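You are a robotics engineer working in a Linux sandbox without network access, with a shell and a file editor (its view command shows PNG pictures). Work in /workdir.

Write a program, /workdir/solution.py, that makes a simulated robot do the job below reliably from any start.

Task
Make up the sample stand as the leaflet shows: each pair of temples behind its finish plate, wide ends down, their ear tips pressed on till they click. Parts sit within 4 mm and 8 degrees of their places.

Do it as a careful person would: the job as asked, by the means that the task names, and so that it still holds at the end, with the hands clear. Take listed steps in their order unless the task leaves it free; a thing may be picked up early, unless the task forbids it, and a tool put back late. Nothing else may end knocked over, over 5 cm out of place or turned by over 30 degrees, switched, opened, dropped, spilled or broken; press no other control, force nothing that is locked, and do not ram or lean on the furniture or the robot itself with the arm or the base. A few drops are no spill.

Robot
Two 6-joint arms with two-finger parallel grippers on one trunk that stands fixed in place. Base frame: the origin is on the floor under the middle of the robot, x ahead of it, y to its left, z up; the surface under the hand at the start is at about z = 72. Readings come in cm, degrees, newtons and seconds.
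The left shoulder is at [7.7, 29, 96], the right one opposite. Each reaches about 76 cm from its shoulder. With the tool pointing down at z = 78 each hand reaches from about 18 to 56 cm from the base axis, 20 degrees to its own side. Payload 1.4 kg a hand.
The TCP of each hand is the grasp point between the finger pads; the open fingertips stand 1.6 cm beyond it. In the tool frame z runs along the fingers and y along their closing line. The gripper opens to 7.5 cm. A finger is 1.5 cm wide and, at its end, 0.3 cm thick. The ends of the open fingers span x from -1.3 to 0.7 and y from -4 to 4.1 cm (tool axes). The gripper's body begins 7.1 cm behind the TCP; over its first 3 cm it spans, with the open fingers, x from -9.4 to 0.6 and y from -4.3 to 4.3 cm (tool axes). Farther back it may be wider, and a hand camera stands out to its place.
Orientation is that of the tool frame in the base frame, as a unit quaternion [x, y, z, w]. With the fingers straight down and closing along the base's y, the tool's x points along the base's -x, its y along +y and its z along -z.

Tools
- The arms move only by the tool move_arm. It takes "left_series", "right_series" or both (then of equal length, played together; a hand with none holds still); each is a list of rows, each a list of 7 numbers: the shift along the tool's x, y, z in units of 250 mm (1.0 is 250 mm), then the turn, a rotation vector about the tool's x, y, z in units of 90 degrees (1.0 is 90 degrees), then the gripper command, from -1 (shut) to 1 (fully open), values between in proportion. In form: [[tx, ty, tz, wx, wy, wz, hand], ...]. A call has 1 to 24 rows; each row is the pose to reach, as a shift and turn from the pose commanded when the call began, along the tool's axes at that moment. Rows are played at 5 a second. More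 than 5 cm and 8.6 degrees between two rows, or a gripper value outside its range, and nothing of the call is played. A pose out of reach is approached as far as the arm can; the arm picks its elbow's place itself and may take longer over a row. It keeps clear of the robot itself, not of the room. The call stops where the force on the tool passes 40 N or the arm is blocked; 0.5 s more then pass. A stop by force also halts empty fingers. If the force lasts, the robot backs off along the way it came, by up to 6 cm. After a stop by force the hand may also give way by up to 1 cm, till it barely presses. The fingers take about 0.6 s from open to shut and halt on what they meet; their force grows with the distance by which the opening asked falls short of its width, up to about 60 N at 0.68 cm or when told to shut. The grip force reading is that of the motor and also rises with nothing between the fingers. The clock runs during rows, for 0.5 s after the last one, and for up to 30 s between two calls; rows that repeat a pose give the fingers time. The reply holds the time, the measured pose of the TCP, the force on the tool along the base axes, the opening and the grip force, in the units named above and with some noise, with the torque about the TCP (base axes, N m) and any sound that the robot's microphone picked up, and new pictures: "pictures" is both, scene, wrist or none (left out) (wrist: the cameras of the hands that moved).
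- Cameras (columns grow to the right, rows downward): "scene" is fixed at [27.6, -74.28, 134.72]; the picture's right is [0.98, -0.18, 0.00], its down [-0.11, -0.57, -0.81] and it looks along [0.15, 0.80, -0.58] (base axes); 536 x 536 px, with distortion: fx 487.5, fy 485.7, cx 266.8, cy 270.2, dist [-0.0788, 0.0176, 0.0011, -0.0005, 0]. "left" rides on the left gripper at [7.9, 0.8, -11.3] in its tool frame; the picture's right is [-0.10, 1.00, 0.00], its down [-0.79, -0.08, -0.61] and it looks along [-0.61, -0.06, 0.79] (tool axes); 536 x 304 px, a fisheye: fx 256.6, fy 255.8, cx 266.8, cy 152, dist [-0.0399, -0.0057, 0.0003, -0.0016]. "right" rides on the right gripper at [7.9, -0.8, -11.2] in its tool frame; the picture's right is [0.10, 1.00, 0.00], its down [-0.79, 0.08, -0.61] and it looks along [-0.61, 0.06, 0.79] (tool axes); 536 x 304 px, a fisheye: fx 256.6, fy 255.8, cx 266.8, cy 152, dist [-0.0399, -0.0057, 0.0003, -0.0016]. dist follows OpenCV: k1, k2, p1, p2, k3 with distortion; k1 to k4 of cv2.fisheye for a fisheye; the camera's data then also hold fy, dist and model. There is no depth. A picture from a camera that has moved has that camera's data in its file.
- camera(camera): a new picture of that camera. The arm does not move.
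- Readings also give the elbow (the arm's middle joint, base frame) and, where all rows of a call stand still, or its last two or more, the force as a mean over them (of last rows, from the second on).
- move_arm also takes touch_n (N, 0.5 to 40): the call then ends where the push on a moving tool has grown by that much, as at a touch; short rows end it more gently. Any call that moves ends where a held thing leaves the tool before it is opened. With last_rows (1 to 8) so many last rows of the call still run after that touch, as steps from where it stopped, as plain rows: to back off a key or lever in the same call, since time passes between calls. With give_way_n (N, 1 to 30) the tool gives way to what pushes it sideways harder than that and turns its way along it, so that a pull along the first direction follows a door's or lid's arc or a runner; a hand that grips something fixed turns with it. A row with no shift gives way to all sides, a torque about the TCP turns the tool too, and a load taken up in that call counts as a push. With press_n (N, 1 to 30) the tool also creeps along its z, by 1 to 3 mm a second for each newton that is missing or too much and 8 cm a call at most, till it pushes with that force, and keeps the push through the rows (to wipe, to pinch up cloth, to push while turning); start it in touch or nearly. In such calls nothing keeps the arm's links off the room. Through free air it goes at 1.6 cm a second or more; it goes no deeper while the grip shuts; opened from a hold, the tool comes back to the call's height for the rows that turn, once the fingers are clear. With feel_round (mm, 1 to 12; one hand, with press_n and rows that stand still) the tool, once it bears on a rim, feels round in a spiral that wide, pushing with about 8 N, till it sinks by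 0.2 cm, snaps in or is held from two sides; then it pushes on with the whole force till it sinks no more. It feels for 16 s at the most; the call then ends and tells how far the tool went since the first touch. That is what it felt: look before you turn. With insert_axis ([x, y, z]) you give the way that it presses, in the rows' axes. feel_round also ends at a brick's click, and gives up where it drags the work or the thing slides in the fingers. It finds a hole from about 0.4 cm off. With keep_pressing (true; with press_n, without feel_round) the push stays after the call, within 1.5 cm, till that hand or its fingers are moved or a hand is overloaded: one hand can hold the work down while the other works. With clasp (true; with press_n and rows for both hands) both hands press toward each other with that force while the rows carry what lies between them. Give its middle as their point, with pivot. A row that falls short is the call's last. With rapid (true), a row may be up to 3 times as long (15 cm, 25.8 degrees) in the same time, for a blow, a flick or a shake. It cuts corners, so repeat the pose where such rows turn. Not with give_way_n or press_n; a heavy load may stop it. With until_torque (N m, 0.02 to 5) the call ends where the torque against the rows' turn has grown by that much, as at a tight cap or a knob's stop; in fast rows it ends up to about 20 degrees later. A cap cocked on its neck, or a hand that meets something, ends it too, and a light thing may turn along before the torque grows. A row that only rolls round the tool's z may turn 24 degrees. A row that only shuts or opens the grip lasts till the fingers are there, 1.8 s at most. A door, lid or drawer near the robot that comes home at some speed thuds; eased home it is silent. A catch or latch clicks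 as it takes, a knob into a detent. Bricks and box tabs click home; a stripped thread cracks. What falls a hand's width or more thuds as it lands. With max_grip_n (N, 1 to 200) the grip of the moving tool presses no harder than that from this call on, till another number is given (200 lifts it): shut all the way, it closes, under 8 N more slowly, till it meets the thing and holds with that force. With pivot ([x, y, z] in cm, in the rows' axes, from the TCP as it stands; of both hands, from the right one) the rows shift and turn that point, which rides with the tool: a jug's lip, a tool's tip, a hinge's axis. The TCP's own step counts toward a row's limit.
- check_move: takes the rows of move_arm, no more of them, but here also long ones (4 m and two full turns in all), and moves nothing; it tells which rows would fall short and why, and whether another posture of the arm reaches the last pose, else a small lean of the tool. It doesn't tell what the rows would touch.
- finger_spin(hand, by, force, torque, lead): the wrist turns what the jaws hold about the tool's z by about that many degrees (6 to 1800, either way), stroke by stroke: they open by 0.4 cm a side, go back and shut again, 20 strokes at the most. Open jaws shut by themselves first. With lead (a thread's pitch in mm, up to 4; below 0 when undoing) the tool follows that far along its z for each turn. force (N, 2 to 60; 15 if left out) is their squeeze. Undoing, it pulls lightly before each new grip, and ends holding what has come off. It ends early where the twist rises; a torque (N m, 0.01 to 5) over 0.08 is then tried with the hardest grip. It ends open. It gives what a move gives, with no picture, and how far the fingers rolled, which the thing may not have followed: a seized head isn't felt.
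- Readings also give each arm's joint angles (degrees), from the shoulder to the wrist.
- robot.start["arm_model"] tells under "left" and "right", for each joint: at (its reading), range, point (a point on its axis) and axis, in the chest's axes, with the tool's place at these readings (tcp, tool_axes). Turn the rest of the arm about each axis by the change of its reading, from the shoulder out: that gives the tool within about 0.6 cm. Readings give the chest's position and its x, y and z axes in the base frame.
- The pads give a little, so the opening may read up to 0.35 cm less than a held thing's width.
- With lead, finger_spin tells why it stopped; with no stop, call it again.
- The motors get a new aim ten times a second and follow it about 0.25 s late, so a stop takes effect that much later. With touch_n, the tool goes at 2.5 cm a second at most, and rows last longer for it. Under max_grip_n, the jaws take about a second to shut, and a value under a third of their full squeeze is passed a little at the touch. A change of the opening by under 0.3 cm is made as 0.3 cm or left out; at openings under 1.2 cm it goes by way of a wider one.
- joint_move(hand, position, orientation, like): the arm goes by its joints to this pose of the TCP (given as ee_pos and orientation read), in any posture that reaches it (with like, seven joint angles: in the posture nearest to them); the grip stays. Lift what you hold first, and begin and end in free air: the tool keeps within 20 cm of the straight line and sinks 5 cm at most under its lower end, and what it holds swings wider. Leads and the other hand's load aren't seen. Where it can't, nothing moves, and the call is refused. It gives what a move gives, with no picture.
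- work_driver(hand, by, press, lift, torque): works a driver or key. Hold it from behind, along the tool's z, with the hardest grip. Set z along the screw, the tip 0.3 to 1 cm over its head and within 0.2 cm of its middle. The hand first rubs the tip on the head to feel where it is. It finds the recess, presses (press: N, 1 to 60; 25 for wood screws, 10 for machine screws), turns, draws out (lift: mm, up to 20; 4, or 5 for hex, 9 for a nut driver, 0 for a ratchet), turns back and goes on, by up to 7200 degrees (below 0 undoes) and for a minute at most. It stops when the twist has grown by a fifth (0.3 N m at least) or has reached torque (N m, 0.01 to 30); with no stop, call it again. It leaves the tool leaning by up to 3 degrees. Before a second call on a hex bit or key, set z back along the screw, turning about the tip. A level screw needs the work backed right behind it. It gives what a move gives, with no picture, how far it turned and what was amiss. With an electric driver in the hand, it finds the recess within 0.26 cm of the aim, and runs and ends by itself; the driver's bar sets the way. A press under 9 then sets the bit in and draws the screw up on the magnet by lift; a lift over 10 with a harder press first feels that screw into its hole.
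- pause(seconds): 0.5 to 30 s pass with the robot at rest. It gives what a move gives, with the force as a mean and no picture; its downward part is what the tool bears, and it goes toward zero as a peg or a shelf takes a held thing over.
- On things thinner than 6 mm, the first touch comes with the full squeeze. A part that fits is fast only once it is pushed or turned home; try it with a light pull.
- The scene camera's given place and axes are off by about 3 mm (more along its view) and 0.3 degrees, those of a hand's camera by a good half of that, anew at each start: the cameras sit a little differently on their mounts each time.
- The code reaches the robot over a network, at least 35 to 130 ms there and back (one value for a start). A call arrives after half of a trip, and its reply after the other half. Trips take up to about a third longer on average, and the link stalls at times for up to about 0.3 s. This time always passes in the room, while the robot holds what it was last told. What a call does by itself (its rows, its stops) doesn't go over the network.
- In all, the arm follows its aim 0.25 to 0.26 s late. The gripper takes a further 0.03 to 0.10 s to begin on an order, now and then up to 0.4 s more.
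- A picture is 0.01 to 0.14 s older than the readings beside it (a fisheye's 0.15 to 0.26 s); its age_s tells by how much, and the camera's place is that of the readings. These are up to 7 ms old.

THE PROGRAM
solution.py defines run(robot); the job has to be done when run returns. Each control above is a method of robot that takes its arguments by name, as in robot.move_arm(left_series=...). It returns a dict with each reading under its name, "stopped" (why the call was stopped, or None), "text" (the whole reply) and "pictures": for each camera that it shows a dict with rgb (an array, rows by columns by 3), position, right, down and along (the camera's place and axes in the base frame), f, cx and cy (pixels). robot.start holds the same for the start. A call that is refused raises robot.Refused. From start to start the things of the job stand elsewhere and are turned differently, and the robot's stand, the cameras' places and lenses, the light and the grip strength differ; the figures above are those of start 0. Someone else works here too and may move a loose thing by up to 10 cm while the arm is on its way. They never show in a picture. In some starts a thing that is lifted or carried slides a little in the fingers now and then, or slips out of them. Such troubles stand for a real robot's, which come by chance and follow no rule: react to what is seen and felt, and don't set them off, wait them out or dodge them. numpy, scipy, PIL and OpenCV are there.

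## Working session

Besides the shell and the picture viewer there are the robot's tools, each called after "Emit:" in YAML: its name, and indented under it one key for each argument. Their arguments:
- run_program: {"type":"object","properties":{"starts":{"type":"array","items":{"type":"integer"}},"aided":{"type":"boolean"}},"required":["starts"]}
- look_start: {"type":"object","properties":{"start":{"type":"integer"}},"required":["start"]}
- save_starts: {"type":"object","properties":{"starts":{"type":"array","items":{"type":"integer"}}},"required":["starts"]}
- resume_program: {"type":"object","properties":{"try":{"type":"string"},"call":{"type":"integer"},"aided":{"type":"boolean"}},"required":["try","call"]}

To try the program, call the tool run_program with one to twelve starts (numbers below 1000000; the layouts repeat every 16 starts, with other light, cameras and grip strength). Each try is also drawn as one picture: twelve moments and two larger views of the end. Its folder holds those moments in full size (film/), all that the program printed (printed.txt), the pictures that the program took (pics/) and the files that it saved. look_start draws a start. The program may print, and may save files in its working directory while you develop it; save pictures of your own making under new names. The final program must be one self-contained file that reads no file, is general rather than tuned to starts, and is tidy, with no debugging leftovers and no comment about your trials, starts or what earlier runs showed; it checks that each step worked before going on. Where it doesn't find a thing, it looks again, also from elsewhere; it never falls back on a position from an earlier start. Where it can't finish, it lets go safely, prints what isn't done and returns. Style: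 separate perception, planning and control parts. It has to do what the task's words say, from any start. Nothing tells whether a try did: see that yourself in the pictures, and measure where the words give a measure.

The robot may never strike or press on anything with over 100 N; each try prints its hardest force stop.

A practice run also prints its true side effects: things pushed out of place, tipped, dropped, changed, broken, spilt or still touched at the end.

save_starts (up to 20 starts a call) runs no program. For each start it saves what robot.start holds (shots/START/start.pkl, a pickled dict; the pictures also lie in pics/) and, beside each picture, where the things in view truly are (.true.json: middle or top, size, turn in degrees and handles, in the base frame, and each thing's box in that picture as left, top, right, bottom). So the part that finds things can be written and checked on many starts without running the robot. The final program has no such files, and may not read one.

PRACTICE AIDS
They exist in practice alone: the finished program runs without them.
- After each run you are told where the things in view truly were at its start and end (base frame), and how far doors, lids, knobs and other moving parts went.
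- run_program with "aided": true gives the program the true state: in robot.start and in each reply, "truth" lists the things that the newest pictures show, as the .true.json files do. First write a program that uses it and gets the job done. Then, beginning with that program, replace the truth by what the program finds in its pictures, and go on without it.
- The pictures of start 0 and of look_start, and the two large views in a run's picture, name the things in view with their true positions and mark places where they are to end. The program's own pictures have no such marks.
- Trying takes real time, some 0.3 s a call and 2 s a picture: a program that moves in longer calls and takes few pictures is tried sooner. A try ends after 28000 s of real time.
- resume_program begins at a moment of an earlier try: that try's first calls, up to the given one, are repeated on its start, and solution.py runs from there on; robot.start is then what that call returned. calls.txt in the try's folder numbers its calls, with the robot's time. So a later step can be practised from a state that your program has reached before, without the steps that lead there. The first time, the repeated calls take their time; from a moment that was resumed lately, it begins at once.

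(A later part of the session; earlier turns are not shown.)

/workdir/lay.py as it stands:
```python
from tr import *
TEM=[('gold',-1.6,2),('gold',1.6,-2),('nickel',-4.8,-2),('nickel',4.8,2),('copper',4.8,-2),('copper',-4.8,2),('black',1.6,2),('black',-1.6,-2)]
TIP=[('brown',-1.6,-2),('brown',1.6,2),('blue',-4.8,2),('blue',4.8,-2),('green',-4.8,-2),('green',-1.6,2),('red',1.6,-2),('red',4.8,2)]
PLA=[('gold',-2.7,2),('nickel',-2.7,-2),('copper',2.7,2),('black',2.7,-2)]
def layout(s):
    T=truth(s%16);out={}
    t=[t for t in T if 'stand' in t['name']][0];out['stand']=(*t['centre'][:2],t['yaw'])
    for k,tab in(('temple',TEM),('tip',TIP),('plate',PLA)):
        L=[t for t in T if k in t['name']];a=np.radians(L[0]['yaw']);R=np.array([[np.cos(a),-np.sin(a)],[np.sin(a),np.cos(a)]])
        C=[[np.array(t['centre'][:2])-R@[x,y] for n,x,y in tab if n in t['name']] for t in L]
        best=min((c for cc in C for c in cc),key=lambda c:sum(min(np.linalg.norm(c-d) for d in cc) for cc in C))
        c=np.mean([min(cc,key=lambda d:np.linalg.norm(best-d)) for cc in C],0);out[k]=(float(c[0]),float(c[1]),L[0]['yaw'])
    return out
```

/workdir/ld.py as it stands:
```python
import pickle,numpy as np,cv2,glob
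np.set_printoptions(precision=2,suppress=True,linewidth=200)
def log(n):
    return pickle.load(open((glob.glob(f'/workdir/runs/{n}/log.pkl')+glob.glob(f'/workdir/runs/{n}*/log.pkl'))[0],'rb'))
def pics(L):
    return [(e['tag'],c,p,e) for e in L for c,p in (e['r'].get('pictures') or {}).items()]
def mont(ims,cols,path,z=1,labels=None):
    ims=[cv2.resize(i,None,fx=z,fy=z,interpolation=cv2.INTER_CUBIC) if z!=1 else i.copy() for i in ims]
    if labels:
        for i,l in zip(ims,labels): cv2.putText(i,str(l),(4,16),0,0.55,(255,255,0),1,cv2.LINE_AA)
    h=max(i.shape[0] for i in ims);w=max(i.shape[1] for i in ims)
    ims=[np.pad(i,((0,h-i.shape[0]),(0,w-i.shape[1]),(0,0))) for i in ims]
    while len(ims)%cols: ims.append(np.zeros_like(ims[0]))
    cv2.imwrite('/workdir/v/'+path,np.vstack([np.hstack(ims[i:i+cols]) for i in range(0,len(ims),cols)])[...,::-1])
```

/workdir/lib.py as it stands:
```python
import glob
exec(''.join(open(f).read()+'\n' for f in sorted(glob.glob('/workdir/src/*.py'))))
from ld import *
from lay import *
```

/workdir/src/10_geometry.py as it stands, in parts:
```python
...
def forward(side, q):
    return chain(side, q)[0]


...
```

Emit:
run_program:
  starts: [3,19,4]

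```text
start 3: the program ran to its end; ended at 190 s after 105 calls; force stops 0; side effects: none; picture: runs/012_start3/film.png
truly, at the start (base frame, cm): sample stand middle [52.1, 5.8, 73.9], turned -90.0 degrees; gold finish plate middle [56.8, -17.2, 74.8], turned -114.0 degrees; gold temple middle [51.2, 33.4, 78.4], turned -85.0 degrees; gold temple middle [47.5, 29.9, 78.4], turned -85.0 degrees; nickel finish plate middle [53.1, -15.5, 74.8], turned -114.0 degrees; nickel temple middle [47.4, 36.3, 78.4], turned -85.0 degrees; nickel temple middle [51.8, 27.0, 78.4], turned -85.0 degrees; copper finish plate middle [54.5, -22.1, 74.8], turned -114.0 degrees; copper temple middle [47.8, 26.7, 78.4], turned -85.0 degrees; copper temple middle [51.0, 36.6, 78.4], turned -85.0 degrees; black finish plate middle [50.9, -20.4, 74.8], turned -114.0 degrees; black temple middle [51.5, 30.2, 78.4], turned -85.0 degrees; black temple middle [47.6, 33.1, 78.4], turned -85.0 degrees; brown ear tip middle [39.0, -17.2, 76.0], turned -98.0 degrees; brown ear tip middle [42.5, -21.0, 76.0], turned -98.0 degrees; blue ear tip middle [43.4, -14.6, 76.0], turned -98.0 degrees
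truly, at the end (base frame, cm): sample stand middle [52.1, 5.8, 73.9], turned -90.0 degrees; gold finish plate middle [56.8, -17.2, 74.8], turned -114.0 degrees; gold temple middle [51.2, 33.4, 78.4], turned -85.0 degrees; gold temple middle [47.5, 29.9, 78.4], turned -85.0 degrees; nickel finish plate middle [53.1, -15.5, 74.8], turned -114.0 degrees; nickel temple middle [47.4, 36.3, 78.4], turned -85.0 degrees; nickel temple middle [51.8, 27.0, 78.4], turned -85.0 degrees; copper finish plate middle [54.5, -22.1, 74.8], turned -114.0 degrees; copper temple middle [47.8, 26.7, 78.4], turned -85.0 degrees; copper temple middle [51.0, 36.6, 78.4], turned -85.0 degrees; black finish plate middle [50.9, -20.4, 74.8], turned -114.0 degrees; black temple middle [51.5, 30.2, 78.4], turned -85.0 degrees; black temple middle [47.6, 33.1, 78.4], turned -85.0 degrees; brown ear tip middle [39.0, -17.2, 76.0], turned -98.0 degrees; brown ear tip middle [42.5, -21.0, 76.0], turned -98.0 degrees; blue ear tip middle [43.4, -14.6, 76.0], turned -98.0 degrees

start 19: the program ran to its end; ended at 193 s after 105 calls; force stops 0; side effects: none; picture: runs/012_start19/film.png
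truly, at the start (base frame, cm): sample stand middle [52.1, 5.8, 73.9], turned -90.0 degrees; gold finish plate middle [56.8, -17.2, 74.8], turned -114.0 degrees; gold temple middle [51.2, 33.4, 78.4], turned -85.0 degrees; gold temple middle [47.5, 29.9, 78.4], turned -85.0 degrees; nickel finish plate middle [53.1, -15.5, 74.8], turned -114.0 degrees; nickel temple middle [47.4, 36.3, 78.4], turned -85.0 degrees; nickel temple middle [51.8, 27.0, 78.4], turned -85.0 degrees; copper finish plate middle [54.5, -22.1, 74.8], turned -114.0 degrees; copper temple middle [47.8, 26.7, 78.4], turned -85.0 degrees; copper temple middle [51.0, 36.6, 78.4], turned -85.0 degrees; black finish plate middle [50.9, -20.4, 74.8], turned -114.0 degrees; black temple middle [51.5, 30.2, 78.4], turned -85.0 degrees; black temple middle [47.6, 33.1, 78.4], turned -85.0 degrees; brown ear tip middle [39.0, -17.2, 76.0], turned -98.0 degrees; brown ear tip middle [42.5, -21.0, 76.0], turned -98.0 degrees; blue ear tip middle [43.4, -14.6, 76.0], turned -98.0 degrees
truly, at the end (base frame, cm): sample stand middle [52.1, 5.8, 73.9], turned -90.0 degrees; gold finish plate middle [56.8, -17.2, 74.8], turned -114.0 degrees; gold temple middle [51.2, 33.4, 78.4], turned -85.0 degrees; gold temple middle [47.5, 29.9, 78.4], turned -85.0 degrees; nickel finish plate middle [53.1, -15.5, 74.8], turned -114.0 degrees; nickel temple middle [47.4, 36.3, 78.4], turned -85.0 degrees; nickel temple middle [51.8, 27.0, 78.4], turned -85.0 degrees; copper finish plate middle [54.5, -22.1, 74.8], turned -114.0 degrees; copper temple middle [47.8, 26.7, 78.4], turned -85.0 degrees; copper temple middle [51.0, 36.6, 78.4], turned -85.0 degrees; black finish plate middle [50.9, -20.4, 74.8], turned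 -114.0 degrees; black temple middle [51.5, 30.2, 78.4], turned -85.0 degrees; black temple middle [47.6, 33.1, 78.4], turned -85.0 degrees; brown ear tip middle [39.0, -17.2, 76.0], turned -98.0 degrees; brown ear tip middle [42.5, -21.0, 76.0], turned -98.0 degrees; blue ear tip middle [43.4, -14.6, 76.0], turned -98.0 degrees

start 4: the program ran to its end; ended at 196 s after 105 calls; force stops 0; side effects: none; picture: runs/012_start4/film.png
truly, at the start (base frame, cm): sample stand middle [52.0, -3.5, 73.9], turned -103.0 degrees; gold finish plate middle [63.9, -25.4, 74.8], turned -84.0 degrees; gold temple middle [49.7, 21.9, 78.4], turned -121.0 degrees; gold temple middle [44.6, 21.2, 78.4], turned -121.0 degrees; nickel finish plate middle [59.9, -25.9, 74.8], turned -84.0 degrees; nickel temple middle [48.2, 26.5, 78.4], turned -121.0 degrees; nickel temple middle [46.4, 16.4, 78.4], turned -121.0 degrees; copper finish plate middle [64.5, -30.8, 74.8], turned -84.0 degrees; copper temple middle [42.9, 18.5, 78.4], turned -121.0 degrees; copper temple middle [51.4, 24.6, 78.4], turned -121.0 degrees; black finish plate middle [60.5, -31.2, 74.8], turned -84.0 degrees; black temple middle [48.0, 19.1, 78.4], turned -121.0 degrees; black temple middle [46.6, 23.8, 78.4], turned -121.0 degrees; brown ear tip middle [42.3, -26.9, 76.0], turned -113.0 degrees; brown ear tip middle [44.7, -31.4, 76.0], turned -113.0 degrees; blue ear tip middle [47.2, -25.5, 76.0], turned -113.0 degrees
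truly, at the end (base frame, cm): sample stand middle [52.0, -3.5, 73.9], turned -103.0 degrees; gold finish plate middle [63.9, -25.4, 74.8], turned -84.0 degrees; gold temple middle [49.7, 21.9, 78.4], turned -121.0 degrees; gold temple middle [44.6, 21.2, 78.4], turned -121.0 degrees; nickel finish plate middle [59.9, -25.9, 74.8], turned -84.0 degrees; nickel temple middle [48.2, 26.5, 78.4], turned -121.0 degrees; nickel temple middle [46.4, 16.4, 78.4], turned -121.0 degrees; copper finish plate middle [64.5, -30.8, 74.8], turned -84.0 degrees; copper temple middle [42.9, 18.5, 78.4], turned -121.0 degrees; copper temple middle [51.4, 24.6, 78.4], turned -121.0 degrees; black finish plate middle [60.5, -31.2, 74.8], turned -84.0 degrees; black temple middle [48.0, 19.1, 78.4], turned -121.0 degrees; black temple middle [46.6, 23.8, 78.4], turned -121.0 degrees; brown ear tip middle [42.3, -26.9, 76.0], turned -113.0 degrees; brown ear tip middle [44.7, -31.4, 76.0], turned -113.0 degrees; blue ear tip middle [47.2, -25.5, 76.0], turned -113.0 degrees
```

```bash
cd /workdir && cat > t6.py <<'EOF'
from lib import *
for s in(3,19,4):
    L=log('012_start%d'%s);print('start',s, 'q-qj',np.mean([e['q']-e['qj'] for e in L],0),np.std([e['q']-e['qj'] for e in L],0))
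    for p in range(3):
        for tag in('step','stepn','dither'):
            E=[e for e in L[34*p:34*p+34] if e['tag']==tag][1:];d=np.array([(e['q']+e['qj'])/2-e['target'] for e in E])
            x=np.array([e['T'][:3,3]-forward('left',e['target'])[:3,3] for e in E])*10
            print(' ',p,tag.ljust(6),d.mean(0),d.std(0),x.mean(0).round(1),x.std(0).round(1))
L=log('012_start3')
for j in range(6):
    print(j,sorted([(round(float(e['Q'][1][j]-e['Q'][0][j]),1),round(float(e['q'][j]-e['target'][j]),2)) for e in L[:34] if e['tag']=='pulse']))
EOF
python3 t6.py
```

```text
start 3 q-qj [ 0.01 -0.01  0.01 -0.01 -0.   -0.01] [0.04 0.06 0.09 0.09 0.06 0.05]
  0 step   [-0.05 -0.47  0.56 -0.29 -0.2  -0.28] [0.06 0.07 0.19 0.16 0.08 0.07] [-1.   0.6  0.9] [0.3 0.5 1. ]
  0 stepn  [ 0.06  0.83 -0.1   0.27  0.22  0.32] [0.07 0.13 0.16 0.06 0.07 0.16] [-1.   0.6 -6. ] [0.7 0.7 0.7]
  0 dither [-0.04  0.04  0.44 -0.16 -0.06 -0.03] [0.06 0.25 0.24 0.22 0.07 0.06] [-1.2  0.9 -2.5] [0.5 0.4 2.8]
  1 step   [ 0.06 -0.53  0.58 -0.45 -0.29 -0.18] [0.04 0.26 0.54 0.25 0.09 0.14] [-1.2 -1.   2.5] [1.2 0.9 2.8]
  1 stepn  [0.03 0.94 0.03 0.24 0.28 0.28] [0.07 0.11 0.15 0.1  0.13 0.12] [ -1.2   1.2 -10.1] [0.5 0.8 1.8]
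  1 dither [ 0.04  0.38  0.53 -0.22 -0.04 -0.03] [0.06 0.08 0.16 0.12 0.03 0.09] [-1.8  0.4 -6.9] [0.5 0.4 1.1]
  2 step   [-0.14 -0.35  0.22  0.08 -0.28 -0.27] [0.1  0.17 0.23 0.12 0.09 0.12] [-0.9  0.5  1.2] [0.6 0.4 0.6]
  2 stepn  [ 0.07  0.87 -0.14  0.1   0.24  0.24] [0.05 0.09 0.12 0.04 0.05 0.03] [-0.4  0.4 -4.6] [0.6 0.6 0.6]
  2 dither [-0.06  0.05  0.32 -0.09 -0.11 -0.07] [0.03 0.15 0.11 0.14 0.05 0.09] [-1.   0.6 -1.7] [0.4 0.2 1.3]
start 19 q-qj [ 0.    0.01 -0.01  0.01  0.    0.01] [0.04 0.05 0.1  0.1  0.06 0.06]
  0 step   [ 0.04 -0.46  0.33 -0.08 -0.19 -0.11] [0.09 0.1  0.32 0.25 0.06 0.1 ] [-1.2 -0.2  1.8] [0.4 0.7 0.9]
  0 stepn  [ 0.05  0.86 -0.07  0.18  0.23  0.21] [0.04 0.13 0.12 0.09 0.07 0.06] [-0.8  0.6 -6.3] [0.3 0.3 1.1]
  0 dither [-0.05  0.05  0.34 -0.08 -0.1  -0.07] [0.06 0.2  0.22 0.16 0.02 0.06] [-1.   0.8 -2.2] [0.5 0.6 2.5]
  1 step   [ 0.01 -0.66  0.74 -0.45 -0.32 -0.23] [0.06 0.22 0.2  0.13 0.13 0.02] [-1.3 -0.1  2.6] [0.6 0.2 1.7]
  1 stepn  [ 0.04  0.81 -0.03  0.48  0.33  0.33] [0.07 0.08 0.24 0.19 0.12 0.13] [-1.6  1.3 -9.1] [0.6 0.7 1.9]
  1 dither [ 0.01  0.29  0.25 -0.06 -0.09 -0.04] [0.06 0.13 0.15 0.12 0.12 0.11] [-1.   0.3 -4.6] [0.6 0.3 1.2]
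  2 step   [-0.05 -0.36  0.09  0.1  -0.27 -0.25] [0.05 0.08 0.09 0.07 0.04 0.06] [-0.6 -0.2  1.7] [0.4 0.1 0.8]
  2 stepn  [ 0.03  0.79  0.   -0.02  0.24  0.21] [0.09 0.15 0.2  0.12 0.08 0.08] [-0.4  0.6 -4.8] [0.4 0.6 0.4]
  2 dither [-0.02  0.23  0.19 -0.13 -0.04 -0.01] [0.05 0.15 0.17 0.12 0.04 0.06] [-0.5  0.2 -2.3] [0.4 0.4 1.1]
start 4 q-qj [ 0.    0.    0.01 -0.   -0.01 -0.01] [0.04 0.06 0.1  0.1  0.06 0.05]
  0 step   [-0.1  -0.44  0.38 -0.2  -0.39 -0.19] [0.09 0.13 0.18 0.19 0.13 0.11] [-0.7  0.3  1.4] [0.4 0.4 0.4]
  0 stepn  [0.05 0.73 0.04 0.13 0.25 0.13] [0.08 0.17 0.23 0.17 0.13 0.09] [-0.9  0.8 -5.7] [0.3 0.5 0.3]
  0 dither [ 0.01  0.    0.43 -0.23  0.03 -0.04] [0.04 0.22 0.24 0.19 0.06 0.07] [-0.9  0.7 -2.1] [0.6 0.4 2.4]
  1 step   [-0.03 -0.54  0.67 -0.41 -0.34 -0.13] [0.04 0.13 0.33 0.22 0.12 0.12] [-1.1  0.1  1.6] [0.6 0.4 2.2]
  1 stepn  [ 0.04  0.88 -0.13  0.45  0.26  0.26] [0.08 0.22 0.4  0.24 0.06 0.05] [-1.3  1.  -9. ] [0.6 1.1 1.3]
  1 dither [-0.07  0.43  0.28 -0.08 -0.22  0.02] [0.06 0.08 0.32 0.15 0.11 0.04] [-0.8  0.8 -6.2] [0.6 1.  2.3]
  2 step   [-0.07 -0.46  0.51 -0.06 -0.25 -0.13] [0.07 0.09 0.16 0.1  0.09 0.06] [-1.8  0.5  0.5] [0.3 0.5 0.3]
  2 stepn  [ 0.05  0.74 -0.04  0.02  0.18  0.11] [0.07 0.13 0.22 0.12 0.04 0.08] [-0.5  0.4 -4.3] [0.4 0.4 0.2]
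  2 dither [-0.05  0.13  0.24 -0.11 -0.09 -0.07] [0.06 0.16 0.1  0.15 0.06 0.05] [-0.7  0.3 -2. ] [0.9 0.2 1.3]
0 [(-1.3, -0.42), (-1.3, -0.15), (-1.2, -0.13), (-1.1, -0.1), (-1.1, -0.06), (-0.9, -0.18), (-0.7, -0.05), (-0.7, 0.01), (0.7, 0.01), (0.7, 0.06), (0.9, 0.1), (1.0, 0.01), (1.0, 0.1), (1.1, 0.18), (1.3, 0.17), (1.3, 0.31)]
1 [(0.0, -0.13), (0.0, -0.11), (0.0, -0.1), (0.0, -0.1), (0.0, -0.04), (0.0, -0.03), (0.0, -0.03), (0.0, 0.03), (0.0, 0.03), (0.0, 0.03), (0.0, 0.04), (0.0, 0.05), (0.0, 0.08), (0.0, 0.1), (0.0, 0.12), (0.0, 0.18)]
2 [(-2.6, -1.03), (-2.5, -0.47), (-1.7, -0.24), (-1.7, -0.17), (-1.7, 0.01), (-1.3, -0.04), (0.0, -0.3), (0.0, -0.15), (0.0, -0.08), (0.0, -0.06), (0.0, 0.02), (0.0, 0.09), (0.0, 0.19), (0.0, 0.3), (1.8, 0.5), (2.6, 1.26)]
3 [(-3.0, -0.97), (-2.4, -0.29), (-2.3, -0.64), (-2.2, -0.14), (-2.0, -0.14), (0.0, -0.21), (0.0, -0.07), (0.0, -0.06), (0.0, -0.0), (0.0, 0.16), (0.0, 0.16), (0.0, 0.16), (0.0, 0.24), (2.0, 0.64), (2.2, 0.77), (2.6, 0.88)]
4 [(-1.6, -0.25), (-1.4, -0.23), (-1.3, -0.38), (-1.3, -0.2), (-1.3, -0.16), (-1.2, -0.29), (-0.9, -0.15), (1.0, 0.02), (1.1, 0.13), (1.1, 0.22), (1.3, 0.21), (1.5, 0.24), (1.6, 0.27), (1.7, 0.23), (1.7, 0.3), (1.9, 0.33)]
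5 [(-1.7, -0.56), (-1.7, -0.23), (-1.4, -0.35), (-1.2, -0.14), (-1.2, -0.05), (-1.1, -0.11), (0.9, -0.04), (0.9, 0.13), (1.1, 0.13), (1.2, 0.08), (1.3, -0.03), (1.4, 0.1), (1.4, 0.29), (1.5, 0.2), (1.6, 0.3), (1.8, 0.5)]
```

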